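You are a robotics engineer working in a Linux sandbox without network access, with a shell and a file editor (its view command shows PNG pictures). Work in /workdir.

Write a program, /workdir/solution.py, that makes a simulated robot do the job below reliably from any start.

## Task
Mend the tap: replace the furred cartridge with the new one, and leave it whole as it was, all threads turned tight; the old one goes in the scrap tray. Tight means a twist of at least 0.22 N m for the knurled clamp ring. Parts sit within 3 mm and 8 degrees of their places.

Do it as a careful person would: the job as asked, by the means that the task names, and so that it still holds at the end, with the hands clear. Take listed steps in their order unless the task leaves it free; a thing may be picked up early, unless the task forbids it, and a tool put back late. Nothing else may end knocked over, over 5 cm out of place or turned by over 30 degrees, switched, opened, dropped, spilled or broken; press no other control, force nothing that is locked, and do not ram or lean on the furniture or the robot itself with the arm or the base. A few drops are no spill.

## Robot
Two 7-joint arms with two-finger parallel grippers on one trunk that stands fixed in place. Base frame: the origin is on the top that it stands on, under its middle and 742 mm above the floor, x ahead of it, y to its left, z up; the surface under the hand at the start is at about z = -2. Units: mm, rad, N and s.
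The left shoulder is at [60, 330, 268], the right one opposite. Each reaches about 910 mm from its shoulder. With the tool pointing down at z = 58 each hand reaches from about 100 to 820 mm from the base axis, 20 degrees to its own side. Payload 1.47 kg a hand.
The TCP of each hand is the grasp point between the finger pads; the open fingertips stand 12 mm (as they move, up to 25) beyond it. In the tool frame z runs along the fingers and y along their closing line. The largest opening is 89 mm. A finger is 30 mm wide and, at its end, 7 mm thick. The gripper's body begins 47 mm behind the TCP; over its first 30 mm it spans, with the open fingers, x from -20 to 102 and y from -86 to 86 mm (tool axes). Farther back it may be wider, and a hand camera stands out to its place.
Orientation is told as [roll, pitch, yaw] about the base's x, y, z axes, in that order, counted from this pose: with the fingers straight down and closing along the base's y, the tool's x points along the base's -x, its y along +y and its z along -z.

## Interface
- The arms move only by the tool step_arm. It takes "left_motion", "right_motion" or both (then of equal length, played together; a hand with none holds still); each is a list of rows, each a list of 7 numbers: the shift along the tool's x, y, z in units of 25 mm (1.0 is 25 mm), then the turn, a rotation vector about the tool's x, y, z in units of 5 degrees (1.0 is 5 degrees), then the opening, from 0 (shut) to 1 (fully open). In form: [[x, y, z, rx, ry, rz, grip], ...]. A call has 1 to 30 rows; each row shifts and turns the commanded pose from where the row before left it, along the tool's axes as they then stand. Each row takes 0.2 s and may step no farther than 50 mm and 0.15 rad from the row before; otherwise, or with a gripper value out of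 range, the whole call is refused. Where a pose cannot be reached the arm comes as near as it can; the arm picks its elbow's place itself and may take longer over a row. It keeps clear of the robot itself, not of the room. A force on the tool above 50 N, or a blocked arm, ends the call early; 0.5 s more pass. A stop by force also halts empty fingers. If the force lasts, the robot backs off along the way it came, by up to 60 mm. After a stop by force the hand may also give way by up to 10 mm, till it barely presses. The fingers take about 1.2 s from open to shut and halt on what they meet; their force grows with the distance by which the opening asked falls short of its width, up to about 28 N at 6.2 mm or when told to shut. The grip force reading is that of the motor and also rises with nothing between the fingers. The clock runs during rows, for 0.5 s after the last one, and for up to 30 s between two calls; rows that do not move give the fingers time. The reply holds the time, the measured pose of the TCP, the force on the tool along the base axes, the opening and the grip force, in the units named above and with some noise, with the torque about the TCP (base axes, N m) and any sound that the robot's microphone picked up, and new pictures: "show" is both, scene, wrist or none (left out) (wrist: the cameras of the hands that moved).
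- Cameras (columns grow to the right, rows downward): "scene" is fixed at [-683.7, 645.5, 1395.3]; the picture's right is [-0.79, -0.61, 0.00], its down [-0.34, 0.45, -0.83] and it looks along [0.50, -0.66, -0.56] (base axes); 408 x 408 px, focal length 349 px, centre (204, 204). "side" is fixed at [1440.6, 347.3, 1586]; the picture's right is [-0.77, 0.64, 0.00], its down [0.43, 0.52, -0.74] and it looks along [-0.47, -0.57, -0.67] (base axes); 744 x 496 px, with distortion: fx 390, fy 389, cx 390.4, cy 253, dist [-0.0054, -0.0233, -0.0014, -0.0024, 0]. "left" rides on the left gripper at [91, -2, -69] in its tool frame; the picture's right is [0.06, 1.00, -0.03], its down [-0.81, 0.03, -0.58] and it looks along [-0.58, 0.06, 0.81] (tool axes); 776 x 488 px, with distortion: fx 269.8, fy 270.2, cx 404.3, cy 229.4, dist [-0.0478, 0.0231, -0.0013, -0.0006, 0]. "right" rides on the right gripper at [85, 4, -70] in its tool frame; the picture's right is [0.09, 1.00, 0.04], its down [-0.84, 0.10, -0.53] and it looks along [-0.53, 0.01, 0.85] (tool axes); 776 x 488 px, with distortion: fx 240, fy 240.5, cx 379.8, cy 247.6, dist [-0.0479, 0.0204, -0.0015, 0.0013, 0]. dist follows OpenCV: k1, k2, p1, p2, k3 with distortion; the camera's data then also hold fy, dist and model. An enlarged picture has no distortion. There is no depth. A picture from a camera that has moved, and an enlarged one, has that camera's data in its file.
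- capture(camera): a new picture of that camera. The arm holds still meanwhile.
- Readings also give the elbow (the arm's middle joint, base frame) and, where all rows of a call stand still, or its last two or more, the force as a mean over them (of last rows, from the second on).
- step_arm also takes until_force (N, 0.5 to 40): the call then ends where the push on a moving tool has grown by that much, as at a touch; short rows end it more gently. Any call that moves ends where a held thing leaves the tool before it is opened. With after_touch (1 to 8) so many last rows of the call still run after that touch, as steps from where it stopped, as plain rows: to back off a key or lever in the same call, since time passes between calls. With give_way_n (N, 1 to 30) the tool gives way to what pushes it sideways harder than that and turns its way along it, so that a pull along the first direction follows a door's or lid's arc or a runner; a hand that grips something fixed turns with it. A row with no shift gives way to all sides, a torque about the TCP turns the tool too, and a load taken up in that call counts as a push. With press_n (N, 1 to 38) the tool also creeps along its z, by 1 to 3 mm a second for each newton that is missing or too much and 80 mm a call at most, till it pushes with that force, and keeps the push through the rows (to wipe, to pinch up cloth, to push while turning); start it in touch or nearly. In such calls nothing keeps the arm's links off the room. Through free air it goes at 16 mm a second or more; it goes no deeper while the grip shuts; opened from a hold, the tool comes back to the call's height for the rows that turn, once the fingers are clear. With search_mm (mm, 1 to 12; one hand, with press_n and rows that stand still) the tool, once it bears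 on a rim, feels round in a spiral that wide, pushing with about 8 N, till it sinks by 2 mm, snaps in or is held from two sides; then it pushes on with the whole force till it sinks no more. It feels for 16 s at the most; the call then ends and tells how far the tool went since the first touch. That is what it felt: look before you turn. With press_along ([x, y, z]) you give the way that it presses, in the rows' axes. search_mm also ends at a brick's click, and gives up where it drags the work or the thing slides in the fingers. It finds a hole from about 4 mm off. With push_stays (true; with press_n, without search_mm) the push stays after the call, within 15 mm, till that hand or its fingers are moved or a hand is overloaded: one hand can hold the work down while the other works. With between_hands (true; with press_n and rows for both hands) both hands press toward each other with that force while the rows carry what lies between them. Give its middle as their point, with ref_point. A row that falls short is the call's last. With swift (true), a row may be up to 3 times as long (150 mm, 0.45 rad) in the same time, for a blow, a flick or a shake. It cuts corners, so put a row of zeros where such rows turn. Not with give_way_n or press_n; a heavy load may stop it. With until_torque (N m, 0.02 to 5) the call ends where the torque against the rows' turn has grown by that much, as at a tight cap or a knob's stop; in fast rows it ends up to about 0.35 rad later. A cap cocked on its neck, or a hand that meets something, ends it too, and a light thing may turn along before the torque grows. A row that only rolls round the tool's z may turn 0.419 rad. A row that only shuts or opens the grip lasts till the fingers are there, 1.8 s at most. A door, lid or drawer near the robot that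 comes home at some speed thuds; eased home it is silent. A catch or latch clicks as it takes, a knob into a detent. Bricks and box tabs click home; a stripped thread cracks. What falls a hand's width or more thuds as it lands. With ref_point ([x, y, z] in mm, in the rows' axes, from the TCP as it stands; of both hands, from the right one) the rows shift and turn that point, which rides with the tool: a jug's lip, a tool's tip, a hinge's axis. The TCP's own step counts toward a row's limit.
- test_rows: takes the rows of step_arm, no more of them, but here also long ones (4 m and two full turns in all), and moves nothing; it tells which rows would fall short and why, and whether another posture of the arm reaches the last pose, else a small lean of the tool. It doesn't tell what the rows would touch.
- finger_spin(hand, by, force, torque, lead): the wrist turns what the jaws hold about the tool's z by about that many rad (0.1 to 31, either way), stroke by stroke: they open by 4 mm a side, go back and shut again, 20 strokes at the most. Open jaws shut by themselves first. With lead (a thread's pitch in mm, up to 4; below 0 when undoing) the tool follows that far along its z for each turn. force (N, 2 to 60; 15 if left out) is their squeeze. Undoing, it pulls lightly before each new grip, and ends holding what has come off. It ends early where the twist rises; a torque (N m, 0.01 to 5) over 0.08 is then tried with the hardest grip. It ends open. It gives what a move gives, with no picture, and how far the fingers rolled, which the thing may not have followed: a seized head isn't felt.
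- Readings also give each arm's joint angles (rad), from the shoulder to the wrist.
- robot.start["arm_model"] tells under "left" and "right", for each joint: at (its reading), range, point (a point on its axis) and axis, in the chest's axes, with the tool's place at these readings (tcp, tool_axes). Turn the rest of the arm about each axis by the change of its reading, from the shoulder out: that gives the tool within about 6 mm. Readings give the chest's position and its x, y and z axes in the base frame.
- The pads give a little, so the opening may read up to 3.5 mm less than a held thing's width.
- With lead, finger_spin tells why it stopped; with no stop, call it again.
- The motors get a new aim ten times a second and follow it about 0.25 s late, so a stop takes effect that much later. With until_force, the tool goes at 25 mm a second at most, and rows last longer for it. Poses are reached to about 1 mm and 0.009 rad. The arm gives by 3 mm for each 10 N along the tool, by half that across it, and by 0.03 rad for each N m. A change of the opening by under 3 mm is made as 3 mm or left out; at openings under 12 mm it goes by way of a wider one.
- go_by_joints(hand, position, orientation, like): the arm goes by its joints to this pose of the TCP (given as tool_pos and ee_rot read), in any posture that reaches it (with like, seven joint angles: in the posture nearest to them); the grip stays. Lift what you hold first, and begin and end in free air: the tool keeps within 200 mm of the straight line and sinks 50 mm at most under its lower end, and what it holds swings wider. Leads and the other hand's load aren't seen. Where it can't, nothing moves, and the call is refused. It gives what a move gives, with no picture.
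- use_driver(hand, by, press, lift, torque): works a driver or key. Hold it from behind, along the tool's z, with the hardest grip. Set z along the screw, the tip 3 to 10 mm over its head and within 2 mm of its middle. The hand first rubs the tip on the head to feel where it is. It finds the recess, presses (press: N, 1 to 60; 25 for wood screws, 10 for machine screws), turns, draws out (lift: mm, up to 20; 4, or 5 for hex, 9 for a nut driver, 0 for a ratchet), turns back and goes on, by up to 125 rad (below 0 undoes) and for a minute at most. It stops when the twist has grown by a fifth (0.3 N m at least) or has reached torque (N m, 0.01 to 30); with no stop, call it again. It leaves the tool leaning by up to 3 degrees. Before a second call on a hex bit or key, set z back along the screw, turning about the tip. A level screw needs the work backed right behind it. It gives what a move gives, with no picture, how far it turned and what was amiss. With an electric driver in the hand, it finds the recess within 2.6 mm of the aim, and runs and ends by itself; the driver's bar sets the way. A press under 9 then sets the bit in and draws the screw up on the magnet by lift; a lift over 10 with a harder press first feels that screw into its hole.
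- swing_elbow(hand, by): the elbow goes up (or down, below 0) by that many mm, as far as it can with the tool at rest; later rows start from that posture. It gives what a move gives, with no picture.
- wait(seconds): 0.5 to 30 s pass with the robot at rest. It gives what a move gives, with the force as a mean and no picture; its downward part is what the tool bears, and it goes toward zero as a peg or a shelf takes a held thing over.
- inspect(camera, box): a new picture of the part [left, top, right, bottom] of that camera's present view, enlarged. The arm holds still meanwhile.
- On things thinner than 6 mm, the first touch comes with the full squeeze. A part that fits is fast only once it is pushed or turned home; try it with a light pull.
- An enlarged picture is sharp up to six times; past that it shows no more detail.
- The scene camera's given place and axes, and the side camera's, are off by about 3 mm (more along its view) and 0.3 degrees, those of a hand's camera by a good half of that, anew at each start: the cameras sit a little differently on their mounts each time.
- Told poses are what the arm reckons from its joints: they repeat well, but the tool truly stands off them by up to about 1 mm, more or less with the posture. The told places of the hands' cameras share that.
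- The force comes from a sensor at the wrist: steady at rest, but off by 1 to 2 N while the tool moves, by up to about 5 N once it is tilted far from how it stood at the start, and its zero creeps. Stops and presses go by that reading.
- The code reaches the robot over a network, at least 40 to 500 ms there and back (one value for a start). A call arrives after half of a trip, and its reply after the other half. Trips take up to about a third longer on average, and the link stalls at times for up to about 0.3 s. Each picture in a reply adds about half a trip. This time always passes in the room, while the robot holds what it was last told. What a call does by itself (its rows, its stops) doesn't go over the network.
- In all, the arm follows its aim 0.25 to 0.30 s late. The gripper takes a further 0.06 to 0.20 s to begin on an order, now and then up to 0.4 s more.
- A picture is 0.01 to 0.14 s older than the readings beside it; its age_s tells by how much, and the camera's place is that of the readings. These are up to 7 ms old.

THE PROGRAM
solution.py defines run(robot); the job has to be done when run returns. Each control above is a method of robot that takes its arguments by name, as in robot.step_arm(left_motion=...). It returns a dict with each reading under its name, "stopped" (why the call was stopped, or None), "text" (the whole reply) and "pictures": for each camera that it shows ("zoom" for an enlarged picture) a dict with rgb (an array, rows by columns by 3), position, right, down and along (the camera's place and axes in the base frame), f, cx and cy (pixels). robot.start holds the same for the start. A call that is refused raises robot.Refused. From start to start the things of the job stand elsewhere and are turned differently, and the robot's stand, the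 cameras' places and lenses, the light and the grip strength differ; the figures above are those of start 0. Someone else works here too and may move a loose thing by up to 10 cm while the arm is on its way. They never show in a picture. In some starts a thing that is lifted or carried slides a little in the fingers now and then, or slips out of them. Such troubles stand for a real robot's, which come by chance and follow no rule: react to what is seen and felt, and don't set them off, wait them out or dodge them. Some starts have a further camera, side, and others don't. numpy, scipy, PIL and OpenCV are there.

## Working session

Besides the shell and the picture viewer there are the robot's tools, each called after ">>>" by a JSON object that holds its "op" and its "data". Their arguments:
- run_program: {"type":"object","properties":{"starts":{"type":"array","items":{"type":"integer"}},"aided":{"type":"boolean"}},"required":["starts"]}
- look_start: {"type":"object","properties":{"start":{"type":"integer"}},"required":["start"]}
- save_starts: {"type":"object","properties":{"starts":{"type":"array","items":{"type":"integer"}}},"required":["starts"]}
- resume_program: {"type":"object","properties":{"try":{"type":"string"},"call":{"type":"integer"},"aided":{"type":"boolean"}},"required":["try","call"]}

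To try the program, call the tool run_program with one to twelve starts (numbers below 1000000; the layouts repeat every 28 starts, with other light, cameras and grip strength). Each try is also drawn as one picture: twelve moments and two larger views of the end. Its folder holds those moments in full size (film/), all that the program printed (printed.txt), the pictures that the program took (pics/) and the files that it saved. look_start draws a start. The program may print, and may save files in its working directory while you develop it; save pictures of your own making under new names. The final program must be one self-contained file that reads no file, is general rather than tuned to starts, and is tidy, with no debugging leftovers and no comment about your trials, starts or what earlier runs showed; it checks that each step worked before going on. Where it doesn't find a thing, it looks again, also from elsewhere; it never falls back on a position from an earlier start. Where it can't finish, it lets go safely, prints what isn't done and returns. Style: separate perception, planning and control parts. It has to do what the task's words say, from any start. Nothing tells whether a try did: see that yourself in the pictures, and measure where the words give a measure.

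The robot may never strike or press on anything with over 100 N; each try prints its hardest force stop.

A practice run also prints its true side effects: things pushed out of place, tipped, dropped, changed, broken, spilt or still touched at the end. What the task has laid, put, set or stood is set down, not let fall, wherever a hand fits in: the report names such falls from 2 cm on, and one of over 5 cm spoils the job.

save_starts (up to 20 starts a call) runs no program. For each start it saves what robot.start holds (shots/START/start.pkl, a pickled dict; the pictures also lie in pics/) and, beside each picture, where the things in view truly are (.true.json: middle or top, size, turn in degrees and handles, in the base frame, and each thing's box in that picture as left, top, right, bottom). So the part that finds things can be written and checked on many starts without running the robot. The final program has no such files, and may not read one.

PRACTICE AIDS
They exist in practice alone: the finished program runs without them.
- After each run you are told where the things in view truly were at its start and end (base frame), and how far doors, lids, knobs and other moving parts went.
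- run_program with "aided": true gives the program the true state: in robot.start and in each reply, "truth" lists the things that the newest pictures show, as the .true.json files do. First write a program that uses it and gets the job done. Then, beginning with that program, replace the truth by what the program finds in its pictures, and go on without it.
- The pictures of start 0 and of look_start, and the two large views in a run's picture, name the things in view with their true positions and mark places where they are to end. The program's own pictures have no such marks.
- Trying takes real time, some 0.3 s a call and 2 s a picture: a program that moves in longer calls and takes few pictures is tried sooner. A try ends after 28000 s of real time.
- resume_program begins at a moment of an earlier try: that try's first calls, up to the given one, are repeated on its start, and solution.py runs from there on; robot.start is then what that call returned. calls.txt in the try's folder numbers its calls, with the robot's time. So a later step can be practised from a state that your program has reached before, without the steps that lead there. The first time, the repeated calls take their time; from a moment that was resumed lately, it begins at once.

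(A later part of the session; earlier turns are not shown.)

```bash
cd /workdir && cat src/p1_vision.py
```

```text
# ======================================================================================
# Perception
# ======================================================================================

CELL = 3.0
PLAN = np.stack(np.meshgrid(np.arange(-100, 850, CELL), np.arange(-950, 950, CELL), 0.0, indexing="ij"), -1)[:, :, 0]


def sample(image, pixels):
    """An image's values at a table of pixel places; zero beyond its border."""
    pixels = pixels.astype(np.float32)
    return cv2.remap(image, pixels[..., 0], pixels[..., 1], cv2.INTER_LINEAR)


def blur(image, sigma):
    return cv2.GaussianBlur(image, (0, 0), sigma)


def gradients(lab):
    return [cv2.Sobel(blur(lab, 0.8), -1, dx, 1 - dx, scale=1 / 8) for dx in (1, 0)]


def edge_strength(gx, gy, nx, ny):
    """How much the colour changes along a normal, and not across it."""
    along, across = (np.sqrt(np.einsum("...c,...c", g, g)) for g in (gx * nx + gy * ny, gy * nx - gx * ny))
    return along, np.maximum(along - 1.5 * across, 0)


class View:
    """An undistorted picture with its camera's pose and the things that stand in its way."""

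    def __init__(self, picture, camera, tool, cover):
        self.rgb, self.f = np.ascontiguousarray(picture["rgb"]), picture["f"]
        self.centre = np.array([picture["cx"], picture["cy"]]) - 0.5
        self.camera, self.tool, self.cover = camera, tool, cover
        self.maps = {}

    @cached_property
    def lab(self):
        return cv2.cvtColor(self.rgb.astype(np.float32) / 255, cv2.COLOR_RGB2Lab)

    @cached_property
    def gradients(self):
        return gradients(self.lab)

    def project(self, points):
        local = (points - self.camera.p) @ self.camera.R
        return self.centre + self.f * local[..., :2] / np.maximum(local[..., 2:], 1.0)

    def ray(self, pixel):
        return unit(self.camera.R @ (*(pixel - self.centre), self.f))

    def at_level(self, pixel, z):
        ray = self.ray(pixel)
        return self.camera.p + ray * (z - self.camera.p[2]) / min(ray[2], -1e-3)

    def pixels_per_mm(self, point):
        return self.f / max((point - self.camera.p) @ self.camera.R[:, 2], 50.0)

    def shows(self, points):
        pixels = self.project(points)
        shown = np.all((pixels > 3) & (pixels < np.array(self.rgb.shape[1::-1]) - 4), axis=-1)
        for shape, pose in self.cover:
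            shown[shown] = ~shape.hides(pose, points[shown], self.camera.p)
        return shown

    def contour(self, shape, pose, every=1, entire=False):
        """The visible contour of a thing, or its entire one: points in the room, their pixels and normals."""
        points, tangents = shape.contour(pose, self.camera.p, every)
        shown = slice(None) if entire else self.shows(pose.apply(points))
        points, ahead = pose.apply(points[shown]), pose.apply((points + tangents)[shown])
        pixels = self.project(points)
        return points, pixels, unit(self.project(ahead) - pixels)[:, ::-1] * (1, -1)

    def edges_near(self, pixels, normals, spread):
        """For each contour pixel, how far off along its normal an edge lies, and how surely."""
        reach = math.ceil(2.5 * spread) + 1
        steps = np.arange(-reach, reach + 1)
        places = pixels[:, None] + steps[:, None] * normals[:, None]
        change, clean = edge_strength(*(sample(g, places) for g in self.gradients), *normals.T[..., None, None])
        left, middle, right = change[:, :-2], change[:, 1:-1], change[:, 2:]
        peak = (middle > left) & (middle >= right)
        offset = steps[1:-1] + peak * (right - left) / np.maximum(4 * middle - 2 * left - 2 * right, 1e-6)
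        strength = clean[:, 1:-1] ** 2
        weight = peak * strength / (strength + 1.0) * np.exp(-0.5 * (offset / spread) ** 2)
        return (weight ** 2 * offset).sum(axis=1) / ((weight ** 2).sum(axis=1) + 1e-9), weight.max(axis=1)

    def support(self, shape, pose, mm=1.5):
        """The share of a thing's contour that lies about that near to edges."""
        _, pixels, normals = self.contour(shape, pose, every=2, entire=True)
        return self.edges_near(pixels, normals, max(1.0, mm * self.pixels_per_mm(pose.p)))[1].mean()

    def tint(self, points):
        colours = sample(self.rgb, self.project(points)[None])[0] + 8.0
        return np.median(np.log(colours[:, 1] / colours[:, 2]))

    def edge_maps(self, shrink):
        """For eight directions, how much more edge each place has than its surroundings."""
        if shrink not in self.maps:
            gx, gy = gradients(cv2.resize(self.lab, None, fx=1 / shrink, fy=1 / shrink, interpolation=cv2.INTER_AREA))
            maps = []
            for angle in np.arange(8) * math.pi / 8:
                strength = edge_strength(gx, gy, math.cos(angle), math.sin(angle))[1]
                near = blur(cv2.dilate(strength / (strength + 1.5), np.ones((3, 3))), 0.8)
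                maps.append(np.pad(near - 0.7 * blur(near, 8), 1))
            self.maps[shrink] = np.array(maps)
        return self.maps[shrink]


@dataclass
class Sighting:
    score: float
    pose: Pose
    scale: float = 1.0


def ranked(sightings):
    return sorted(sightings, key=lambda sighting: -sighting.score)


def best_of(sightings):
    return max(sightings, key=lambda sighting: sighting.score, default=Sighting(0.0, Pose.upright(0 * UP)))


def fit(shape, guess, views, doubt, axes=np.eye(3), spread=2.0, size_doubt=0.0):
    """Moves a thing's contour onto the edges in the views.

    doubt tells how far the guess may be off along and about the axes. The score is the share of
    the contour that lies on edges.
    """
    pose, change, score, scale = guess, np.zeros(7), 0.0, shape.scale
    prior = np.diag(1 / np.maximum([*doubt, size_doubt], 1e-6) ** 2)
    for mm in (*np.geomspace(spread, 0.35, 10), 0.35):
        matrix, pull, support = prior.copy(), -prior @ change, []
        for view in views:
            points, pixels, normals = view.contour(shape, pose)
            if len(points) < 15:
                continue
            tolerance = max(1.0, mm * view.pixels_per_mm(points.mean(axis=0)))
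            offset, weight = view.edges_near(pixels, normals, tolerance)
            moves = [*axes.T, *(np.cross(axis, points - pose.p) for axis in axes.T), points - pose.p]
            slopes = np.array([((view.project(points + m / 1e3) - pixels) * normals).sum(axis=1) for m in moves]) * 1e3
            matrix += slopes * weight @ slopes.T / tolerance ** 2
            pull += slopes * weight @ offset / tolerance ** 2
            support.extend(weight)
        change += np.linalg.solve(matrix, pull)
        pose = Pose(guess.p + axes @ change[:3], turn(axes @ change[3:6]) @ guess.R)
        shape = Shape(shape.solids, scale * (1 + change[6]))
        score = sum(support) / max(len(support), 80)
    return Sighting(score, pose, shape.scale)


def scan(shape, guess, views, radius):
    """Slides a thing's contour over the pictures and gives the level shift that suits it best."""
    span = np.linspace(-radius, radius, 41)
    shifts, total = np.stack(np.meshgrid(span, span, 0.0), -1)[:, :, 0], np.zeros((41, 41))
    for view in views:
        points, pixels, normals = view.contour(shape, guess, every=2, entire=radius > 20)
        if len(points) < 25:
            return Sighting(0.0, guess)
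        middle = np.median(points, axis=0)
        density = view.pixels_per_mm(middle)
        shrink, stride = max(1, round(density / 1.2)), 1 + (radius > 20)
        maps = view.edge_maps(shrink)
        reach = math.ceil(1.2 * radius * density / shrink / stride)
        columns, rows = np.rint((pixels.T + 0.5) / shrink + 0.5).astype(int)[..., None] + stride * np.r_[-reach:reach + 1]
        directions = np.rint(np.arctan2(normals[:, 1], normals[:, 0]) * 8 / math.pi).astype(int) % 8
        scores = maps[directions[:, None, None], rows.clip(0, maps.shape[1] - 1)[:, :, None],
                      columns.clip(0, maps.shape[2] - 1)[:, None]].sum(axis=0) / (len(points) + 20)
        total += sample(scores, reach + (view.project(middle + shifts) - view.project(middle)) / shrink / stride)
    return Sighting(total.max(), Pose(guess.p + shifts.reshape(-1, 3)[total.argmax()], guess.R))


def search(shape, guesses, view, radius, doubt, axes=np.eye(3), count=4):
    """Looks for a thing around the guesses and fits the likeliest finds."""
    rough = ranked(scan(shape, guess, [view], radius) for guess in guesses)
    return best_of(fit(shape, s.pose, [view], doubt, axes) for s in rough[:count])


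def ways_up(part):
    """Orientations all round in which a part may come to rest; a tall one doesn't stand on its head."""
    counts = (1, 8, 14, 20, 14) if part.top > part.width else (1, 8, 14, 20, 14, 8, 1)
    return [turn(step * math.pi / 6 * heading(2 * math.pi * i / count))
            for step, count in enumerate(counts) for i in range(count)]


def search_any_way_up(part, scale, spot, views, radius, count):
    """Looks for a part that rests near a spot: first for its round body, then for its turn about that."""
    body, whole = Shape(part.solids[:1] if part.keyed else part.solids, scale), Shape(part.solids, scale)
    middle = body.points.mean(axis=0)

    def fitted(shape, guess):
        """A find counts for less if much of it is hidden, if it floats or sinks, or if its colour is wrong."""
        found = fit(shape, guess, views, (5, 5, 1, 0.2, 0.2, 0.2))
        shown = np.mean([view.shows(view.contour(shape, found.pose, 3, True)[0]).mean() for view in views])
        gap = abs(found.pose.apply(body.points)[:, 2].min() - spot[2])
        tint = np.mean([view.tint(found.pose.apply(0.8 * body.points[::5] + 0.2 * middle)) for view in views])
        trust = min(shown / 0.8, 1) * np.interp(gap, (3, 12), (1, 0.75)) * (part.tint[0] < tint < part.tint[1])
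        return Sighting(found.score * trust, found.pose)

    guesses = [Pose(spot - at_height(R @ middle, (body.points @ R[2]).min()), R) for R in ways_up(part)]
    rough = [scan(body, guess, views, radius) for guess in guesses]
    found = ranked(fitted(body, s.pose) for s in [rough[0], rough[-1], *ranked(rough[1:-1])[:count]])
    if not part.keyed or found[0].score < 0.25:
        return found[0]
    turns = [max((s.pose @ Pose.upright(0 * UP, i * math.pi / 45) for i in range(90)),
                 key=lambda pose: sum(view.support(whole, pose) for view in views)) for s in found[:1 + count // 2]]
    fits = [fitted(whole, pose) for pose in turns]
    return best_of(Sighting(min(s.score, 0.1 + np.mean([view.support(body, s.pose, 0.35) for view in views])), s.pose)
                   for s in fits)


def from_above(view, z):
    """The picture as a plan of the level z, in log colours, and where it shows that level."""
    image = sample(view.rgb.astype(np.float32) + 8, view.project(PLAN + z * UP))
    return np.log(np.maximum(image, 8)), ndimage.minimum_filter(image[..., 0] > 7.9, 9)


def table_top(views, z):
    """The cells of the plan where two views show the same grain at the table's level."""
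    grains = []
    for view in views:
        image, shown = from_above(view, z)
        tint = image[..., 2] - image[..., 0]
        grain = blur(tint, 1.2) - blur(tint, 4)
        grains.append(shown * grain / np.sqrt(blur(grain ** 2, 3) + 1e-6))
    alike = np.max([blur(a * b, 7) / np.sqrt(blur(a * a, 7) * blur(b * b, 7) + 0.02)
                    for a, b in itertools.combinations(grains, 2)], axis=0)
    labels, _ = ndimage.label(alike > 0.65)
    return labels == np.bincount(labels.flat, minlength=2)[1:].argmax() + 1


def greyness(image):
    return np.clip(image[..., 2] - image[..., 0], 0.05, 0.35)


def redness(image):
    return np.clip(image[..., 0] - image[..., 1], 0.15, 0.55)


def blueness(image):
    return (np.clip(image[..., 2] - image[..., 0], 0.8, 1.3) - 0.8) * (image[..., 2] > -0.5)


def patches(views, top, z, tint, size, count=1):
    """Rectangles at the level z over the table top that stand out from it by a tint, the plainest first."""
    zone = cv2.fillConvexPoly(np.zeros(top.shape, np.uint8), cv2.convexHull(np.argwhere(top)[:, ::-1]), 1) > 0
    level, weight = np.zeros((2, *top.shape), np.float32)
    for view in views:
        image, shown = from_above(view, z)
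        if np.any(shown & top):
            level += shown * tint(image - np.median(image[shown & top], axis=0))
            weight += shown
    span = np.arange(-(max(size) // CELL), max(size) // CELL + 1) * CELL
    yaws = np.arange(0, math.pi, 0.06) if size[0] != size[1] else [0.0]
    scores = []
    for yaw in yaws:
        x, y, _ = np.tensordot(turn(-yaw * UP)[:, :2], np.meshgrid(span, span, indexing="ij"), 1)
        beyond = np.maximum(abs(x) - size[0] / 2, abs(y) - size[1] / 2)
        means, shares = [], []
        for kernel in (beyond < 0, (beyond > 0) & (beyond < 25)):
            total, share = (cv2.filter2D(a, -1, kernel / kernel.sum()) for a in (level, weight))
            means.append(total / np.maximum(share, 1e-3))
            shares.append(share)
        scores.append((means[0] - means[1]) * (np.minimum(*shares) > 0.6) * zone)
    score, turned, found = np.max(scores, axis=0), np.argmax(scores, axis=0), []
    for _ in range(count):
        cell = np.unravel_index(score.argmax(), score.shape)
        found.append(Sighting(score[cell], Pose.upright(PLAN[cell] + z * UP, yaws[turned[cell]])))
        score[np.linalg.norm(PLAN - PLAN[cell], axis=-1) < 30 + min(size) / 2] = 0
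    return found


def find_tap(views, top, parts):
    """The tap's pose and size, from its grey plate and then its whole contour."""
    found = []
    for patch in patches(views, top, PLATE_TOP, greyness, PLATE_SIZE, 3):
        near = sorted(views, key=lambda view: apart(view.camera.p, patch.pose.p))[:4]
        for yaw, scale in itertools.product((patch.pose.yaw, patch.pose.yaw + math.pi), (0.95, 1.02, 1.1)):
            guess = Pose.upright(at_height(patch.pose.p - PLATE_MIDDLE * scale * heading(yaw), 0), yaw)
            found.append(fit(tap_shape(parts, scale), guess, near, (15, 15, 8, 0, 0, 0.1), spread=8, size_doubt=0.05))
        if best_of(found).score > 0.35:
            return best_of(found)
    return None


def find_tray(views, top, table):
    found, = patches(views, top, table + 0.8 * TRAY_RIM, redness, TRAY_SIZE)
    return Pose(at_height(found.pose.p, table + TRAY_FLOOR), found.pose.R) if found.score > 0.12 else None


def find_new_cartridge(views, top, table):
    found, = patches(views, top, table + 40, blueness, (30, 30))
    return found.pose.p if found.score > 0.08 else None


def calibrate(shape, views, poses, top, touched):
    """Finds how the camera truly sits on the hand, with the tap's pose and size.

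    poses tells where each view saw the tap; the point on its axis at the height top was felt at
    the height touched. Gives the camera's correction and a sighting of the tap.
    """
    points = [pose.inverse().apply(view.contour(shape, pose, 5)[0]) for view, pose in zip(views, poses)]
    seen = [(view.camera.inverse() @ pose).apply(p) for view, pose, p in zip(views, poses, points)]

    def unpack(x):
        return Pose(x[:3], turn(x[3:6] / 1e3)), poses[0] @ Pose(x[6:9], turn(x[9:12] / 1e3)), 1 + x[12] / 1e3

    def misses(x):
        correction, tap, growth = unpack(x)
        rows = [x[:3] / 3, x[3:6] / 4, tap.R[:2, 2] / 0.003, [(tap.apply(growth * top * UP)[2] - touched) / 0.1]]
        for view, p, target in zip(views, points, seen):
            local = ((view.camera @ correction).inverse() @ tap).apply(growth * p)
            rows.append(((local[:, :2] / local[:, 2:] - target[:, :2] / target[:, 2:]) / 0.003).ravel())
        return np.concatenate(rows)

    correction, tap, growth = unpack(optimize.least_squares(misses, np.zeros(13), loss="soft_l1").x)
    return correction, Sighting(1.0, tap, shape.scale * growth)
```

```bash
cd /workdir && cat src/p2_plan.py src/p3_control.py
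```

```text
# ======================================================================================
# Planning
# ======================================================================================

JAW_ROOM = 22.0         # how much wider than a part the jaws open round it
MEETING = (370.0, 0.0)  # where the hands pass a part on
CAMERA = (88, 0, -70)   # roughly where a hand's camera sits, in the tool's axes
ROUND_WRIST = np.array([50 * (heading(i) * (i > 0) - UP) for i in range(7)])
FORBIDDEN = 20.0        # the strain of a pose in which the wrist would meet something


def outward(hand, p):
    """The yaw in the middle of the wrist's range: the camera faces away from the shoulder."""
    d = p[:2] - SHOULDER[hand]
    return math.atan2(d[1], d[0]) + math.pi


def lean_and_yaw(R):
    """Splits a tool's orientation into its lean from straight down and its yaw."""
    axis = np.cross(-UP, R[:, 2]) + (1e-7, 0, 0)
    lean = unit(axis) * math.atan2(np.linalg.norm(axis), -R[2, 2])
    return lean, Pose(UP, turn(-lean) @ R @ TOOL_DOWN).yaw


@lru_cache
def hand_points(width):
    """Points on the underside of the fingers, the gripper and the camera, in the tool's axes."""
    tip = fingertip(width)
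    fingers = [(x, side * (width / 2 + out), tip - back) for x in (-15, 0, 15) for side in (1, -1)
               for out, back in ((0, 0), (8, 0), (16, 18), (30, 40), (42, 50))]
    body = [(x, y, -47) for x in (-20, 10, 40, 70, 102) for y in (-45, -15, 15, 45)]
    return np.array(fingers + body + [(x, y, -90) for x in (-42, 118) for y in (-25, 0, 25)], float)


def wrist_points(hand, tool):
    """Points on the underside of the wrist, in the room."""
    joint = tool.backed(247).p + 76 * turn(lean_and_yaw(tool.R)[0]) @ heading(outward(hand, tool.p))
    return np.concatenate([centre + ROUND_WRIST for centre in (joint, tool.backed(247).p, tool.backed(170).p)])


def from_below(part, tool):
    """Whether a grasp leaves the part's top free for the other hand."""
    return tool.R[2, 2] > 0.95 and (part is not LEVER or abs(tool.R[0, 1]) > 0.9)


def grown(image, mm):
    size = 2 * round(mm / CELL) + 1
    return cv2.dilate(image.astype(np.float32), cv2.getStructuringElement(cv2.MORPH_ELLIPSE, (size, size)))


def cells(points):
    index = np.rint((points[..., :2] - PLAN[0, 0, :2]) / CELL).astype(int)
    return index[..., 0].clip(0, PLAN.shape[0] - 1), index[..., 1].clip(0, PLAN.shape[1] - 1)


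def excess(value, easy, limit):
    """0 up to the easy value, 1 at the limit, and growing fast beyond it."""
    return np.maximum((value - easy) / (limit - easy), 0) ** 2


def cheapest(options):
    return min(options, key=lambda option: option[0])


def within(pose, size, points):
    return np.all(abs(pose.inverse().apply(points)[..., :2]) < np.array(size) / 2, axis=-1)


@dataclass
class Scene:
    """What is known of the work."""
    top: np.ndarray     # the cells of the plan that are table
    tap: Pose
    scale: float
    tray: Pose
    stand: np.ndarray
    fitted: list        # the parts on the tap, from the bottom up
    loose: dict         # the poses of the parts that lie about
    refused: list       # (hand, pose) that an arm could not get to

    @property
    def table(self):
        return self.tap.p[2]

    def shape(self, part):
        return Shape(part.solids, self.scale)

    def bodies(self, without):
        """The shapes and poses of the tap and the loose parts but one."""
        return [(tap_shape(self.fitted, self.scale), self.tap),
                *((self.shape(part), pose) for part, pose in self.loose.items() if part is not without)]

    def seat(self, part):
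        return Pose.upright(self.tap.apply(part.seat * self.scale * UP), self.tap.yaw)

    def floor(self, p):
        """The height on which a loose thing rests at p."""
        if within(self.tap @ Pose.upright((PLATE_MIDDLE * self.scale, 0, 0)), np.multiply(PLATE_SIZE, self.scale), p):
            return self.table + PLATE_TOP * self.scale
        return self.table + TRAY_FLOOR * within(self.tray, TRAY_SIZE, p)

    def grasp(self, part, yaw=0.0, pitch=0.0):
        """The tool's pose, in the part's axes, that takes it from its top."""
        R = tool_axes(yaw, pitch)
        tips = (part.grip * self.scale + 15 * abs(math.sin(pitch))) * UP
        return Pose(tips - fingertip(part.width * self.scale) * R[:, 2], R)


@dataclass
class Grasp:
    strain: float
    hand: str
    tool: Pose      # in the part's axes
    width: float
    room: float = JAW_ROOM


class Planner:
    """Chooses hands, grasps, places and ways from the heights of all that stands around."""

    UNKNOWN_HEIGHT = 275.0

    def __init__(self, scene, without=None):
        self.scene = scene
        things = np.full(scene.top.shape, scene.table, np.float32)
        things[within(scene.tray, TRAY_SIZE, PLAN)] = scene.table + TRAY_RIM
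        things[within(scene.tray, np.subtract(TRAY_SIZE, 24), PLAN)] = scene.table + TRAY_FLOOR
        things[np.linalg.norm((PLAN - scene.stand)[..., :2], axis=-1) < 58] = scene.table + STAND_TOP
        for shape, pose in scene.bodies(without):
            for solid in shape.solids:
                points = pose.apply(solid.edges[:, :3] * shape.scale)
                hull = cv2.convexHull(np.transpose(cells(points)[::-1]).astype(np.int32))
                things = np.maximum(things, cv2.fillConvexPoly(things.copy(), hull, points[:, 2].max()))
        robot = np.any([np.linalg.norm(PLAN[..., :2] - c, axis=-1) < 85 for c in (*SHOULDER.values(), 0)], axis=0)
        taken = robot | (things > scene.table + 1)
        unknown = ~ndimage.binary_fill_holes(scene.top | (grown(taken, 60) > 0))
        heights = np.where(grown(unknown, 20) > 0, scene.table + self.UNKNOWN_HEIGHT, things)
        self.heights = [grown(heights, margin) for margin in (4, 15, 30)]
        self.space = CELL * ndimage.distance_transform_edt(~taken & scene.top)
        self.border = CELL * ndimage.distance_transform_edt(~unknown)

    def strain(self, hand, tool, width, room=JAW_ROOM):
        """How awkward a pose is for a hand that is open round that width: 0 is easy, 1 at a limit."""
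        back = tool.backed(247).p - at_height(SHOULDER[hand], SHOULDER_HEIGHT)
        along = back @ tool.R[:, 2]
        stretch = math.hypot(along, math.sqrt(max(back @ back - along ** 2, 0)) - 76)
        lean, yaw = lean_and_yaw(tool.R)
        twist = abs(wrap(yaw - outward(hand, tool.p)))
        strain = excess(stretch, 150, 112) + excess(stretch, 580, 630) + excess(twist, 2.3, 2.9) + 0.02 * twist
        wrist = wrist_points(hand, tool)
        points = np.concatenate([tool.apply(hand_points(round(min(width + room, 89)))), wrist[wrist[:, 2] < 220]])
        for centre, radius in ((SHOULDER[hand], 60), (SHOULDER[OTHER[hand]], 120), (0, 35)):
            gap = np.linalg.norm(points[:, :2] - centre, axis=1).min() - radius
            strain += excess(gap - 40 * excess(np.linalg.norm(lean), 0.3, 1.0), 35, 0)
        if apart(tool.p, self.scene.tap.p) > 25:
            index = cells(points)
            strain += sum(weight * np.clip((heights[index] + 2 - points[:, 2]).max() / 4, 0, None) ** 0.2
                          for weight, heights in zip((2.5, 0.3, 0.07), self.heights))
        strain += FORBIDDEN * np.any(wrist[:, 2] < self.heights[1][cells(wrist)] - 20)
        strain += 2 * sum(other == hand and apart(pose.p, tool.p) < 40 and np.trace(pose.R.T @ tool.R) > 2.9
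                          for other, pose in self.scene.refused)
        return strain + np.linalg.norm(lean) / 2

    def sweep(self, hand):
        """The strain and the two ends of the hand's easiest wide turn over the tap."""
        p = (self.scene.seat(RING) @ self.scene.grasp(RING)).p
        yaws = outward(hand, p) + np.arange(-12, 13) * 0.2
        strains = [self.strain(hand, Pose(p, tool_axes(yaw)), RING.width) for yaw in yaws]
        return min((max(strains[i:j + 1]) + 0.08 * (14 - j + i), yaws[i], yaws[j])
                   for i, j in itertools.combinations(range(len(yaws)), 2) if 5 <= j - i <= 14)

    def grasps(self, part, pose, hands, places=(), pitches=(0.0, 0.3, -0.3)):
        """Ways to take an upright part, the easiest first; with places, to bring it to one of them too."""
        width = part.width * self.scene.scale
        found = []
        for hand, pitch in itertools.product(hands, pitches):
            yaws = outward(hand, pose.p) - pose.yaw + np.arange(16) * math.pi / 8
            for yaw in (0, math.pi) if part is LEVER else yaws:
                tool = self.scene.grasp(part, yaw, pitch)
                strain = self.strain(hand, pose @ tool, width)
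                strain += min((self.strain(hand, place @ tool, width) for place in places if strain < 3), default=0)
                found.append(Grasp(strain, hand, tool, width))
        return sorted(found, key=lambda grasp: grasp.strain)

    def any_grasp(self, part, pose):
        """The easiest way to take a part that lies any way up, so that it can be stood on its foot."""
        scale, points, found = self.scene.scale, self.scene.shape(part).points[::3], []
        for (middle, closing, width), side, i in itertools.product(part.pinches, (1, -1), range(32)):
            along = turn(closing * i * math.pi / 16) @ unit(np.cross(closing, (0, 1e-3, 1)))
            R = np.transpose([np.cross(side * closing, along), side * closing, along])
            tool, width = Pose(middle * scale, R).backed(fingertip(width * scale) - 6), width * scale
            inside = tool.inverse().apply(points)
            if (pose @ tool).R[2, 2] > -0.45 or inside[:, 2].min() < -42 or any(
                    finger_shape(round(width + room)).contains(inside).any() for room in (3, 14)):
                continue
            after = 2 / width + (0.5 if from_below(part, tool) else self.standing(part, tool.inverse())[0])
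            found += [Grasp(self.strain(hand, pose @ tool, width, room) + after + 6 / room, hand, tool, width, room)
                      for hand in SHOULDER for room in (JAW_ROOM, 9)]
        return min(found, key=lambda grasp: grasp.strain)

    def standing(self, part, hold):
        """How a held part is best set down: the strain, and its pose over the floor.

        Where the hand can't lean far enough, the part is set on its edge and tips onto its foot.
        Where that won't do either, it is laid down as it hangs.
        """
        lean, options = lean_and_yaw(hold.R.T)[0], []
        points = np.concatenate([self.scene.shape(part).points, hold.inverse().apply(hand_points(round(part.width)))])
        for share in np.linspace(0, 1, 16):
            pose = Pose(0 * UP, turn(-share * lean))
            rise, left = -(points @ pose.R[2]).min(), (1 - share) * np.linalg.norm(lean)
            risk = excess(pose.tilt, 0, math.atan2(part.width, part.top)) + excess(rise, 0, 20)
            options.append((min(risk, 1.5) + excess(left, 0.5, 1.3) + 0.01 * left, pose.lifted(rise)))
        return cheapest(options)

    def meeting(self, part, hold, hand):
        """The pose in which one hand holds a part out to the other, and that other hand's grasp."""
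        width, options = part.width * self.scene.scale, []
        facing = turn((math.copysign(math.pi / 2, SHOULDER[hand][1]), 0, 0))
        closing = math.atan2(hold.R[1, 1], hold.R[1, 0])
        for i, yaw in itertools.product(range(16), (closing, closing + math.pi)):
            pose = Pose(at_height(MEETING, self.scene.table + 390), facing) @ Pose.upright(0 * UP, i * math.pi / 8)
            give, take = pose @ hold.inverse(), self.scene.grasp(part, yaw)
            strain = self.strain(hand, give, width) + self.strain(OTHER[hand], pose @ take, width)
            options.append((strain, give, Grasp(strain, OTHER[hand], take, width)))
        return cheapest(options)[1:]

    def fitter(self):
        """The hand that is to work on the tap."""
        scene = self.scene

        def cost(hand):
            errands = (self.grasps(NEW, scene.loose[NEW], [hand])[0], self.grasps(OLD, scene.tray, [hand])[0])
            return (self.sweep(hand)[0] + self.grasps(LEVER, scene.seat(LEVER), [hand], pitches=[0])[0].strain
                    + 0.1 * excess(apart(scene.tap.p, SHOULDER[hand]), 400, 570)
                    + sum(0.2 * min(grasp.strain, 1.5) for grasp in errands))

        return min(SHOULDER, key=cost)

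    def tray_places(self):
        return [self.scene.tray @ Pose.upright((x, y, 0), yaw) for yaw in np.arange(12) * math.pi / 6
                for x, y in ((0, 0), (25, 12), (25, -12), (-25, 12), (-25, -12))]

    def parking_place(self, part, hold, hand, start, next_hand):
        """Where a held part can stand on the table with room all round, in easy reach of both hands."""
        spots = PLAN[::7, ::7].reshape(-1, 3) + self.scene.table * UP
        costs = np.linalg.norm(spots - start, axis=1) / 1000
        costs += excess(self.space[cells(spots)], 115, 50) + excess(self.border[cells(spots)], 190, 80)
        for shoulder in (SHOULDER[hand], SHOULDER[next_hand]):
            costs += excess(abs(np.linalg.norm(spots[:, :2] - shoulder, axis=1) - 415), 160, 230)
        outline, width = self.scene.shape(part).points[::10], part.width * self.scene.scale
        stance, options = self.standing(part, hold)[1], []
        for i, yaw in itertools.product(np.argsort(costs)[:90:2], np.arange(16) * math.pi / 8):
            foot = Pose.upright(spots[i], yaw)
            place = foot @ stance
            again = [self.strain(next_hand, foot @ self.scene.grasp(part, side), width) for side in (0, math.pi)]
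            cost = costs[i] + self.strain(hand, (place @ hold.inverse()).lifted(8), width) + max(again) / 2
            options.append((cost + excess(self.space[cells(place.apply(outline))].min(), 70, 15), place))
        return cheapest(options)[1]

    def lookout(self, hand, p, beside=None):
        """A pose high over p, or as near as is easy, from which the camera sees it; or one beside such a pose."""
        scene, yaw = self.scene, outward(hand, p)
        radius = np.clip(apart(p, SHOULDER[hand]), 210, 600)
        spot = at_height(SHOULDER[hand], max(scene.table + 310, p[2] + 190)) - radius * heading(yaw)
        tools = [beside @ Pose.upright(120 * heading(0.3 * i)) if beside else Pose(spot, tool_axes(yaw + 0.4 * i))
                 for i in range(-6, 7)]
        tap, around = tap_shape(scene.fitted, scene.scale), [p + 20 * heading(i) for i in range(6)]
        return min(tools, key=lambda tool: (self.strain(hand, tool, 60)
                                            + tap.hides(scene.tap, around, tool.apply(CAMERA)).mean()))

    def route(self, hand, start, goal, load):
        """Poses round the shoulder to over the goal that keep the hand and its load (tool axes) over all things.

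        The tool leans only at the two ends.
        """
        ends = []
        for pose in (start, goal):
            lean, yaw = lean_and_yaw(pose.R)
            side = outward(hand, pose.p)
            ends.append(np.array([pose.p[2], side, apart(pose.p, SHOULDER[hand]), wrap(yaw - side), *lean]))
        level = (min if len(load) else max)(start.p[2], goal.p[2])
        leave, arrive = ([level, *end[1:4], 0, 0, 0] for end in ends)
        count = 2 + int(max(apart(start.p, goal.p) / 35, abs(ends[1][3] - ends[0][3]) / 0.25))
        states = np.concatenate([np.linspace(ends[0], leave, int(np.linalg.norm(ends[0][4:]) / 0.15), endpoint=False),
                                 np.linspace(leave, arrive, count),
                                 np.linspace(arrive, ends[1], int(np.linalg.norm(ends[1][4:]) / 0.15) + 1)[1:]])
        margin, width = (20, 50) if len(load) else (60, 89)

        def safe_height(pose, margin):
            points = np.concatenate([pose.apply(hand_points(width)), pose.apply(load), wrist_points(hand, pose)])
            ground = np.maximum(self.heights[1][cells(points)], self.scene.table + margin)
            return (np.minimum(ground + margin, self.scene.table + self.UNKNOWN_HEIGHT + 15) - points[:, 2]).max()

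        poses = [Pose(at_height(SHOULDER[hand], 0) - radius * heading(side), turn(lean) @ tool_axes(side + twist))
                 for _, side, radius, twist, *lean in states]
        heights = ndimage.maximum_filter1d(np.maximum(states[:, 0], [safe_height(pose, margin) for pose in poses]), 3)
        over_goal = poses[-1].lifted(max(goal.p[2], safe_height(poses[-1], 12)))
        return [pose.lifted(z) for pose, z in zip(poses, heights)] + [over_goal]

    def resting_spots(self, p):
        """Spots round p on the table and on the tap's plate."""
        steps = np.arange(-200, 201, 80)
        return [at_height(q, z) for q in (p + (x, y, 0) for x in steps for y in steps)
                if apart(p, q) < 270 and self.border[cells(q + 40 * unit(p - q))] > 0
                for z in {self.scene.floor(q + 50 * heading(i)) for i in range(6)}]

    def search_points(self, p):
        """Places that cover the table in reach, beginning and ending at p."""
        grid = [q for q in PLAN[95:290:70, 35::70].reshape(-1, 3) if self.border[cells(q)] > 0]
        return [p] + sorted((q for q in grid if apart(p, q) > 60), key=lambda q: apart(p, q)) + [p]

# ======================================================================================
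# Control
# ======================================================================================

class Trouble(Exception):
    """A step did not work."""


class Blocked(Trouble):
    """The arm did not get where it was sent."""


class Dropped(Trouble):
    """What the hand held has left it."""


class Lost(Trouble):
    """A part is nowhere to be seen, or can't be got at."""


def camera_pose(picture):
    axes = np.transpose([picture[name] for name in ("right", "down", "along")])
    return Pose(np.array(picture["position"], float), Rotation.from_matrix(axes).as_matrix())


class Arm:
    """One arm. It keeps track of the commanded pose (aim) and of what the jaws hold."""

    FULL_OPENING = 89.0
    SIDE_GIVE = 0.12
    AXIAL_GIVE = 0.4

    def __init__(self, robot, hand, readings):
        self.robot, self.hand, self.readings = robot, hand, readings
        self.aim = self.pose
        self.opening = 1.0
        self.held_width = None
        self.zero, self.zero_twist = np.zeros(3), 0.0
        self.heard = ""
        self.lens = robot.start["pictures"][hand]
        self.mount = self.pose.inverse() @ camera_pose(self.lens)
        self.correction = Pose.upright(0 * UP)

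    def look(self, point, radius, cover=()):
        """A view from the hand's camera that shows at least that radius round a point."""
        x, y, depth = (self.pose @ self.mount).inverse().apply(point)
        whole = np.array(self.lens["rgb"].shape[1::-1], float)
        size = whole * np.clip(2 * radius * self.lens["f"] / depth / whole[1], 1 / 6, 1)
        middle = np.array([x, y]) * self.lens["f"] / depth + (self.lens["cx"], self.lens["cy"])
        corner = np.clip(middle - size / 2, 0, whole - size)
        box = [int(v) for v in (*corner, *(corner + size))]
        picture = self.robot.inspect(camera=self.hand, box=box)["pictures"]["zoom"]
        tool = camera_pose(picture) @ self.mount.inverse()
        return View(picture, camera_pose(picture) @ self.correction, tool, [(finger_shape(self.width), tool), *cover])

    def reading(self, name):
        return np.array(self.readings[f"{self.hand}_{name}"], float)

    @property
    def pose(self):
        roll, pitch, yaw = self.reading("ee_rot")
        return Pose(self.reading("tool_pos"), tool_axes(yaw, pitch, roll))

    @property
    def p(self):
        return self.reading("tool_pos")

    @property
    def yaw(self):
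        return lean_and_yaw(self.pose.R)[1]

    @property
    def width(self):
        return float(self.reading("width"))

    @property
    def force(self):
        return self.reading("ft_force") - self.zero

    @property
    def twist(self):
        """The torque on the tool about the upright axis."""
        return self.reading("torque")[2] - self.zero_twist

    def tare(self):
        self.zero, self.zero_twist = self.reading("ft_force"), self.reading("torque")[2]

    def row(self, start, end):
        step = start.inverse() @ end
        spin = np.degrees(Rotation.from_matrix(step.R).as_rotvec())
        return [float(v) for v in (*(step.p / 25), *(spin / 5), self.opening)]

    def rest_rows(self, count):
        return [[0.0] * 6 + [self.opening]] * count

    def rows_through(self, goals, mm=40.0, rad=0.13):
        """Rows from the aim straight through the goals, turning the way the wrist has room for."""
        rows, last = [], self.aim
        lean, yaw = lean_and_yaw(last.R)
        wrist = self.reading("joint angles")[6] * (1 if self.hand == "left" else -1)
        middle = outward(self.hand, last.p) + wrist
        state = np.array([*last.p, *lean, middle + wrap(yaw - middle)])
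        for goal in goals:
            lean, yaw = lean_and_yaw(goal.R)
            middle = outward(self.hand, goal.p)
            end = np.array([*goal.p, *lean, middle + wrap(yaw - middle)])
            way = end - state
            count = max(1, math.ceil(max(np.linalg.norm(way[:3]) / mm, np.linalg.norm(way[3:]) / rad)))
            for s in np.linspace(state, end, count + 1)[1:]:
                pose = Pose(s[:3], turn(s[3:6]) @ tool_axes(s[6]))
                rows.append(self.row(last, pose))
                last = pose
            state = end
        return rows

    def take_in(self, reply):
        self.readings.update(reply)
        self.heard += "".join(line for line in reply["text"].splitlines() if line.startswith("heard"))
        if reply["stopped"]:
            self.aim = self.pose
        if self.held_width is not None and (self.width < self.held_width - 3
                                            or "left the tool" in (reply["stopped"] or "")):
            self.held_width = None
            raise Dropped("the part left the fingers")
        return reply["stopped"]

    def send(self, rows, **options):
        """Plays the rows and returns why they stopped, or None."""
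        for i in range(0, len(rows), 30):
            stopped = self.take_in(self.robot.step_arm(**{f"{self.hand}_motion": rows[i:i + 30]}, **options))
            if stopped:
                return stopped
        return None

    def reaches(self, goals):
        self.aim = self.pose
        rows = self.rows_through(goals[:-2:3] + goals[-2:], 400.0, 1.0)
        return "fall short" not in self.robot.test_rows(**{f"{self.hand}_motion": rows})["text"]

    def go(self, *goals, mm=40.0, width=None):
        """Moves through free air."""
        if width is not None:
            self.opening = min(1.0, width / self.FULL_OPENING)
        self.aim = self.pose
        rows = self.rows_through(goals, mm)
        self.aim = goals[-1]
        stopped = self.send(rows)
        if stopped and "left the tool" in stopped:
            self.go(goals[-1], mm=mm)
        elif stopped:
            raise Blocked(stopped)

    def settle(self, goal, within=0.5):
        """Takes out the error that a move has left, and zeroes the force there."""
        self.aim = self.pose
        for gain in (1.0, 0.8, 0.6, 0.6):
            miss = Rotation.from_matrix(goal.R @ self.pose.R.T).as_rotvec()
            self.nudge(gain * (goal.p - self.p), gain * miss)
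            if apart(goal.p, self.p) < within:
                break
        self.aim = self.pose
        self.tare()

    def nudge(self, shift=(0, 0, 0), spin=(0, 0, 0), mm=10.0, pivot=None, **options):
        """Shifts and turns the aim along the base axes, then rests for a steady force."""
        start, shift, spin = self.aim, np.array(shift, float), np.array(spin, float)
        count = max(1, math.ceil(max(np.linalg.norm(shift) / mm, np.linalg.norm(spin) / 0.14)))
        pivot = start.p if pivot is None else pivot
        way = [Pose(pivot + t * shift, turn(t * spin)) @ Pose(start.p - pivot, start.R)
               for t in np.linspace(0, 1, count + 1)]
        self.aim = way[-1]
        return self.send([self.row(a, b) for a, b in zip(way, way[1:])] + self.rest_rows(2), **options)

    def lower(self, z, force, mm=3.0):
        """Sinks to a height or to a touch; True if it touched."""
        return self.nudge((z - self.p[2]) * UP, mm=mm, until_force=force) is not None

    def advance(self, way, force):
        """Goes that way or to a touch; gives how much of it is left."""
        goal = self.p + way
        self.nudge(way, mm=5.0, until_force=force)
        return (goal - self.p) @ unit(way)

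    def bear(self, rise):
        """Shifts the aim up or down while in touch, giving way to the sideways force."""
        side = self.force[:2]
        give = np.clip(self.SIDE_GIVE * side, -1, 1) * (np.linalg.norm(side) > 0.8)
        self.nudge((*give, rise))
        return self.force[2]

    def relax(self):
        """Takes the load off the tool without moving it."""
        for _ in range(4):
            force = self.force
            if np.linalg.norm(force) < 2.5:
                break
            self.nudge(force * (self.SIDE_GIVE, self.SIDE_GIVE, self.AXIAL_GIVE * 0.8))

    def push(self, force, lowest):
        """Presses down step by step, up to a force, a height or a snap."""
        self.heard = ""
        for _ in range(40):
            if self.force[2] > force or self.p[2] < lowest or "snap" in self.heard:
                break
            self.bear(-min(2.5, 0.25 * force))

    def feel_for_hole(self):
        self.send(self.rest_rows(3), press_n=9, search_mm=3)
        self.aim = self.pose

    def set_jaws(self, width):
        self.held_width = None
        self.opening = min(1.0, width / self.FULL_OPENING)
        self.send(self.rest_rows(3))

    def grip(self, width):
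        """Shuts the jaws; True if they hold something of that width."""
        self.set_jaws(0.0)
        if abs(self.width - width) < 2.5:
            self.held_width = self.width
        return self.held_width is not None

    def release(self):
        """Opens the jaws and draws the hand away."""
        self.set_jaws(self.width + JAW_ROOM)
        away = self.pose.backed if self.pose.R[2, 2] > -0.3 and self.p[2] > 300 else self.pose.raised
        self.go(away(50 * (self.p[2] < 420)), mm=20.0)

    def rest(self):
        """Goes out of the other arm's way."""
        place = at_height(SHOULDER[self.hand] * (5.5, 2.0), 430)
        self.go(Pose(at_height(self.p, max(self.p[2], 320)), self.pose.R),
                Pose(place, tool_axes(outward(self.hand, place))), width=self.FULL_OPENING)

    def wait(self, seconds):
        self.take_in(self.robot.wait(seconds=seconds))

    def raise_elbow(self):
        self.take_in(self.robot.swing_elbow(hand=self.hand, by=150))
```

```bash
cd /workdir && sed -n 1,300p src/p4_job.py
```

```text
# ======================================================================================
# The job
# ======================================================================================

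SEEN = 0.5          # the share of a contour that has to lie on edges
TIGHT = 0.36        # the twist that the ring is given
THREAD_RISE = 0.4   # mm for each rad
ENTERED = {NEW: 27.0, RING: 16.0, DOME: 9.0, LEVER: 8.0}    # a part that stops higher over its seat sits on a rim
SURVEYS = (((330, 420, 0.2), (440, 250, 0.3), (330, 80, 0.2)),
           ((250, 600, 0.2), (480, 450, 0.4), (500, 100, 0.4)))


class Job:
    def __init__(self, robot):
        readings = dict(robot.start)
        self.robot = robot
        self.arms = {hand: Arm(robot, hand, readings) for hand in SHOULDER}
        self.arm = None         # the arm at work; the other one rests
        self.fitter = None      # the hand that works on the tap
        self.scene = None
        self.held = None        # the part in the hand
        self.hold = None        # its pose in the tool's axes
        self.astray = set()     # the parts that fell and have not been seen since

    def steps(self):
        return [("find the tap, the tray and the new cartridge", self.survey),
                ("measure the tap", self.measure_tap),
                *((f"take the {part.name} off", partial(self.take_off, part)) for part in (LEVER, DOME, RING)),
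                ("put the furred cartridge in the scrap tray", self.scrap),
                *((f"fit the {part.name}", partial(self.put_on, part)) for part in (NEW, RING, DOME, LEVER))]

    def attempt(self, step, tries=8):
        for left in reversed(range(tries)):
            try:
                return step()
            except (Trouble, self.robot.Refused) as trouble:
                if not left or isinstance(trouble, Lost):
                    raise
                print(f"Trying again: {trouble}")
                self.let_go()
                if isinstance(trouble, Blocked) and self.arm:
                    self.arm.rest()

    def let_go(self):
        """Frees the hand after a step that went wrong: what it holds stays on the tap or is set down."""
        if self.arm is None or self.scene is None:
            return
        with contextlib.suppress(Trouble, self.robot.Refused):
            if self.held and self.arm.held_width and self.held not in self.scene.fitted:
                self.park()
        if self.held and self.held not in self.scene.fitted:
            if apart(self.arm.p, self.scene.tap.p) < 40:
                self.scene.fitted.append(self.held)
            else:
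                self.lose(self.held)
            with contextlib.suppress(Trouble):
                if self.arm.held_width:
                    self.arm.lower(self.scene.table, 4)
        self.release()

    def lose(self, part):
        """Notes that a part lies somewhere under the hand, any way up."""
        self.scene.loose[part] = Pose.upright(at_height(self.arm.p, self.scene.table))
        self.astray.add(part)

    # ---- getting about

    def use(self, hand):
        if self.arm not in (None, self.arms[hand]):
            self.arm.rest()
        self.arm = self.arms[hand]
        return self.arm

    def travel(self, goal, then=None, width=None):
        """Goes over all things to the goal, provided that the arm gets there and on to the next pose."""
        arm = self.arm
        load = self.hold.apply(self.scene.shape(self.held).points[::10]) if self.held else np.empty((0, 3))
        way = Planner(self.scene).route(arm.hand, arm.pose, goal, load)
        if not arm.reaches(way + [then or goal]):
            self.scene.refused.append((arm.hand, then or goal))
            raise Blocked("the arm does not reach a pose")
        arm.go(*way, mm=30.0 if self.held else 45.0, width=width)
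        if arm.p[2] > goal.p[2] + 3 and arm.lower(goal.p[2], 5.0, mm=5.0):
            self.scene.refused.append((arm.hand, then or goal))
            raise Trouble("the hand met something on its way down")

    def over_tap(self, height, yaw):
        return Pose(self.scene.tap.apply(height * self.scene.scale * UP), tool_axes(yaw))

    def sweep(self):
        return Planner(self.scene).sweep(self.fitter)[1:]

    # ---- looking

    def survey(self):
        """Looks over the table with both hands' cameras."""
        def stations(hand, places):
            return [Pose(np.array([x, math.copysign(y, SHOULDER[hand][1]), 520]), tool_axes(math.pi, pitch))
                    for x, y, pitch in places]

        for arm in sorted(self.arms.values(), key=lambda arm: -abs(arm.p[1])):
            arm.go(stations(arm.hand, SURVEYS[0])[0], width=Arm.FULL_OPENING)
            arm.raise_elbow()
        views, parts = [], [OLD, RING, DOME, LEVER]
        for places in SURVEYS:
            for hand in SHOULDER:
                arm = self.use(hand)
                for station in stations(hand, places):
                    arm.go(station)
                    views.append(arm.look(station.apply((-70, 0, 430)), 325))
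            top = table_top(views, 0.0)
            tap, tray, new = find_tap(views, top, parts), find_tray(views, top, 0), find_new_cartridge(views, top, 0)
            if tap and tray and new is not None:
                table = tap.pose.p[2]
                loose = {NEW: Pose.upright(at_height(new, table + STAND_SEAT * tap.scale))}
                self.scene = Scene(table_top(views, table), tap.pose, tap.scale, tray.lifted(table), new, parts, loose, [])
                return
        raise Trouble("not all things were seen")

    def measure_tap(self):
        """Measures the tap and the camera's mount together, from views all round the tap and a touch on it."""
        scene = self.scene
        self.fitter = Planner(scene, NEW).fitter()
        arm, top = self.use(self.fitter), LEVER.seat + LEVER.top
        self.travel(self.over_tap(top + 150, np.mean(self.sweep())), width=Arm.FULL_OPENING)
        self.see_tap(depth=4.0)
        low, high = self.sweep()
        views, poses = [], []
        for yaw, height in zip(np.linspace(low, high, 3).repeat(2), (150, 60, 60, 150, 150, 60)):
            arm.go(self.over_tap(top + height, yaw))
            arm.wait(0.5)
            views.append(self.see_tap(depth=4.0))
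            poses.append(scene.tap)
        if max(apart(a.p, b.p) for a, b in zip(poses, poses[1:])) > 12:
            raise Trouble("the tap moved while it was measured")
        touched = self.press_top(LEVER, 3.0)
        correction, tap = calibrate(tap_shape(scene.fitted, scene.scale), views, poses, top * scene.scale, touched)
        arm.correction = arm.correction @ correction
        scene.tap, scene.scale = tap.pose, tap.scale

    def look(self, point, radius):
        cover = [(self.scene.shape(self.held), self.arm.pose @ self.hold)] if self.held else []
        return self.arm.look(point, radius, cover)

    def see_tap(self, depth=0.15, unsure=None):
        """Brings the tap's pose up to date from where the hand is; gives the view."""
        scene = self.scene
        shape = tap_shape(scene.fitted, scene.scale, unsure)
        doubt = (4, 4, depth, 0.002, 0.002, 0.05)
        for radius, reach, turns in ((65, 10, 1), (250, 130, 10), (65, 15, 2)):
            view = self.look(scene.tap.apply(NECK_TOP * scene.scale * UP), radius)
            guesses = [Pose.upright(scene.tap.p, scene.tap.yaw + 0.04 * i) for i in range(-turns, turns + 1)]
            found = search(shape, guesses, view, reach, doubt)
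            if found.score > 0.4:
                scene.tap = found.pose if depth > 1 else Pose(at_height(found.pose.p, scene.table), found.pose.R)
                if reach < 20:
                    return view
        raise Trouble("the tap is not where it stood")

    def see_on_tap(self, part):
        """The pose of a part that should be the top one on the tap, or None."""
        scene, view = self.scene, self.see_tap(unsure=part)
        view.cover.append((tap_shape(scene.fitted[:-1], scene.scale), scene.tap))
        found = best_of(fit(scene.shape(part), scene.seat(part).lifted(lift), [view], (0.5, 0.5, 2, 0, 0, 0.03 * part.keyed))
                        for lift in np.arange(0, ENTERED.get(part, ENTERED[NEW]), 4))
        return found.pose if found.score > 0.4 else None

    def see_held(self):
        """Brings the pose of the part in the hand up to date."""
        shape = self.scene.shape(self.held)
        view = self.arm.look((self.arm.pose @ self.hold).apply(self.held.top / 2 * UP), 50)
        pose, axes, keyed = view.tool @ self.hold, view.tool.R, self.held.keyed
        found = fit(shape, pose, [view], (1, 0.2, 0.2, 0.002, 0.004, 0.01 * keyed), axes, spread=1.0)
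        guesses = [view.tool @ Pose(z * UP, turn((0, pitch, 0))) @ self.hold
                   for z in (-4, 0, 4, 8) for pitch in np.arange(-4, 5) * 0.12]
        slid = search(shape, guesses, view, 12, (3, 1, 3, 0.01, 0.1, 0.1 * keyed), axes)
        found = slid if slid.score > found.score + 0.04 else found
        if found.score < 0.4:
            raise Trouble(f"the {self.held.name} is not seen in the hand")
        self.hold = view.tool.inverse() @ found.pose

    def look_down(self, p, radius, beside=None):
        """A view of p from high up."""
        if not 130 < apart(p, SHOULDER[self.arm.hand]) < 630 or apart(p, SHOULDER[OTHER[self.arm.hand]]) < 190:
            self.use(min(SHOULDER, key=lambda hand: apart(p, SHOULDER[hand])))
        self.travel(Planner(self.scene).lookout(self.arm.hand, p, beside), width=Arm.FULL_OPENING)
        return self.look(p, radius)

    def see_loose(self, part):
        """Looks for a part where it was last, turned any way about the upright."""
        shape, pose = self.scene.shape(part), self.scene.loose[part]
        view = self.look_down(pose.apply(shape.points.mean(axis=0)), 90)
        turns = np.arange(72) * math.pi / 36 if part.keyed else [0]
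        guesses = [Pose(pose.p, turn(yaw * UP) @ pose.R) for yaw in turns]
        found = search(shape, guesses, view, 20, (4, 4, 2, 0.02, 0.02, 0.1 * part.keyed), count=12)
        return found.pose if found.score > SEEN else None

    def see_fallen(self, part, *spots):
        """Looks from two places for a part that rests any way up near one of the spots, one over the other."""
        look = partial(self.look_down, spots[0] + 15 * UP, 115 if part is LEVER else 75)
        views = [look(), look(self.arm.pose)]
        for view in views:
            view.cover += self.scene.bodies(part)
        found = best_of(search_any_way_up(part, self.scene.scale, spot, views, 30, 8) for spot in spots)
        return found.pose if found.score > (SEEN if part in (DOME, LEVER) else 0.4) else None

    def hunt(self, part):
        """Searches for a part, outward from where it was last: on the table, on the plate and on the tap."""
        scene, planner, checked = self.scene, Planner(self.scene, part), []
        for centre in planner.search_points(scene.loose[part].p):
            view = self.look_down(at_height(centre, scene.table), 220)
            view.cover += scene.bodies(part)
            hints = [(search_any_way_up(part, scene.scale, spot, [view], 45, 2), spot[2])
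                     for spot in planner.resting_spots(centre)]
            hints.sort(key=lambda hint: -hint[0].score)
            piles = [[at_height(s.pose.apply(part.top / 3 * UP), z)] for s, z in hints[:6] if s.score > 0.45]
            piles.insert(1, [scene.seat(part).p + z * UP for z in (20, 8, 32)])
            for spots in piles:
                if all(np.linalg.norm(spots[0] - other) > 20 for other in checked):
                    checked.append(spots[0])
                    if pose := self.see_fallen(part, *spots):
                        return pose
        raise Lost(f"the {part.name} was not found")

    def find(self, part):
        self.scene.loose[part] = part not in self.astray and self.see_loose(part) or self.hunt(part)
        self.astray.discard(part)
        return self.scene.loose[part]

    # ---- taking and setting down

    def close_on(self, part, pose, grasp):
        """From just before a part, goes on round it and grips it."""
        arm, tool = self.arm, pose @ grasp.tool
        way = unit(tool.p - (tool.backed if tool.p[2] > 300 else tool.raised)(1).p)
        arm.settle(Pose(tool.p - (tool.p - arm.p) @ way * way, tool.R))
        if arm.advance((tool.p - arm.p) @ way * way, 7) > 4:
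            self.scene.refused.append((arm.hand, tool))
            raise Trouble(f"the fingers met something over the {part.name}")
        taken = arm.pose.inverse() @ pose
        if not arm.grip(grasp.width):
            raise Trouble(f"the jaws did not get the {part.name}")
        self.held, self.hold = part, Pose(taken.p - (0, taken.apply(grasp.tool.p)[1], 0), grasp.tool.R.T)
        arm.bear(0)

    def pick(self, part, grasp):
        """Takes up a loose part."""
        scene, arm = self.scene, self.use(grasp.hand)
        pose, shape = scene.loose[part], scene.shape(part)
        self.travel((pose @ grasp.tool).raised(55), pose @ grasp.tool, grasp.width + grasp.room)
        for shift in (10, 2):
            arm.wait(0.5)
            view = self.look(pose.apply(part.top / 2 * UP), 55)
            view.cover += scene.bodies(part)
            found = search(shape, [pose], view, 10, (4, 4, 3, 0.005, 0.005, 0.03 * part.keyed), pose.R)
            if found.score < 0.4 or apart(found.pose.p, pose.p) > shift:
                raise Trouble(f"the {part.name} has moved")
            pose = found.pose if found.pose.tilt > 0.06 else Pose.upright(found.pose.p, found.pose.yaw)
        self.close_on(part, pose, grasp)
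        del scene.loose[part]
        arm.nudge(20 * UP, mm=6.0)

    def hand_over(self):
        """Passes a part that is held from below to the other hand, which takes it from its top."""
        part, giver = self.held, self.arm
        give, grasp = Planner(self.scene).meeting(part, self.hold, giver.hand)
        self.travel(give)
        self.see_held()
        pose, hold = giver.pose @ self.hold, self.hold
        self.arm, self.held, idle = self.arms[grasp.hand], None, giver
        try:
            self.travel((pose @ grasp.tool).backed(170), pose @ grasp.tool, grasp.width + JAW_ROOM)
            self.arm.go((pose @ grasp.tool).backed(50), mm=20.0)
            self.close_on(part, pose, grasp)
        except Trouble:
            self.arm, self.held, self.hold, idle = giver, part, hold, self.arm
            raise
        finally:
            idle.release()
            idle.rest()

    def fetch(self, part, hands, places, pitches):
        """Takes a loose part so that one of the hands can bring it to one of the places.

        If it lies badly for that, it is first stood on a free place of the table.
        """
        for bearable in (1.2, 1.2, 1.8, 2.5, 2.5):
            pose = self.find(part)
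            planner = Planner(self.scene, part)
            grasp = planner.grasps(part, pose, hands, places, pitches)[0]
            if grasp.strain < bearable and pose.tilt < 0.5:
                return self.pick(part, grasp)
            grasp = planner.any_grasp(part, pose)
            if grasp.strain > FORBIDDEN:
                raise Lost(f"no hand gets at the {part.name}")
            self.pick(part, grasp)
            if from_below(part, grasp.tool):
                self.hand_over()
```

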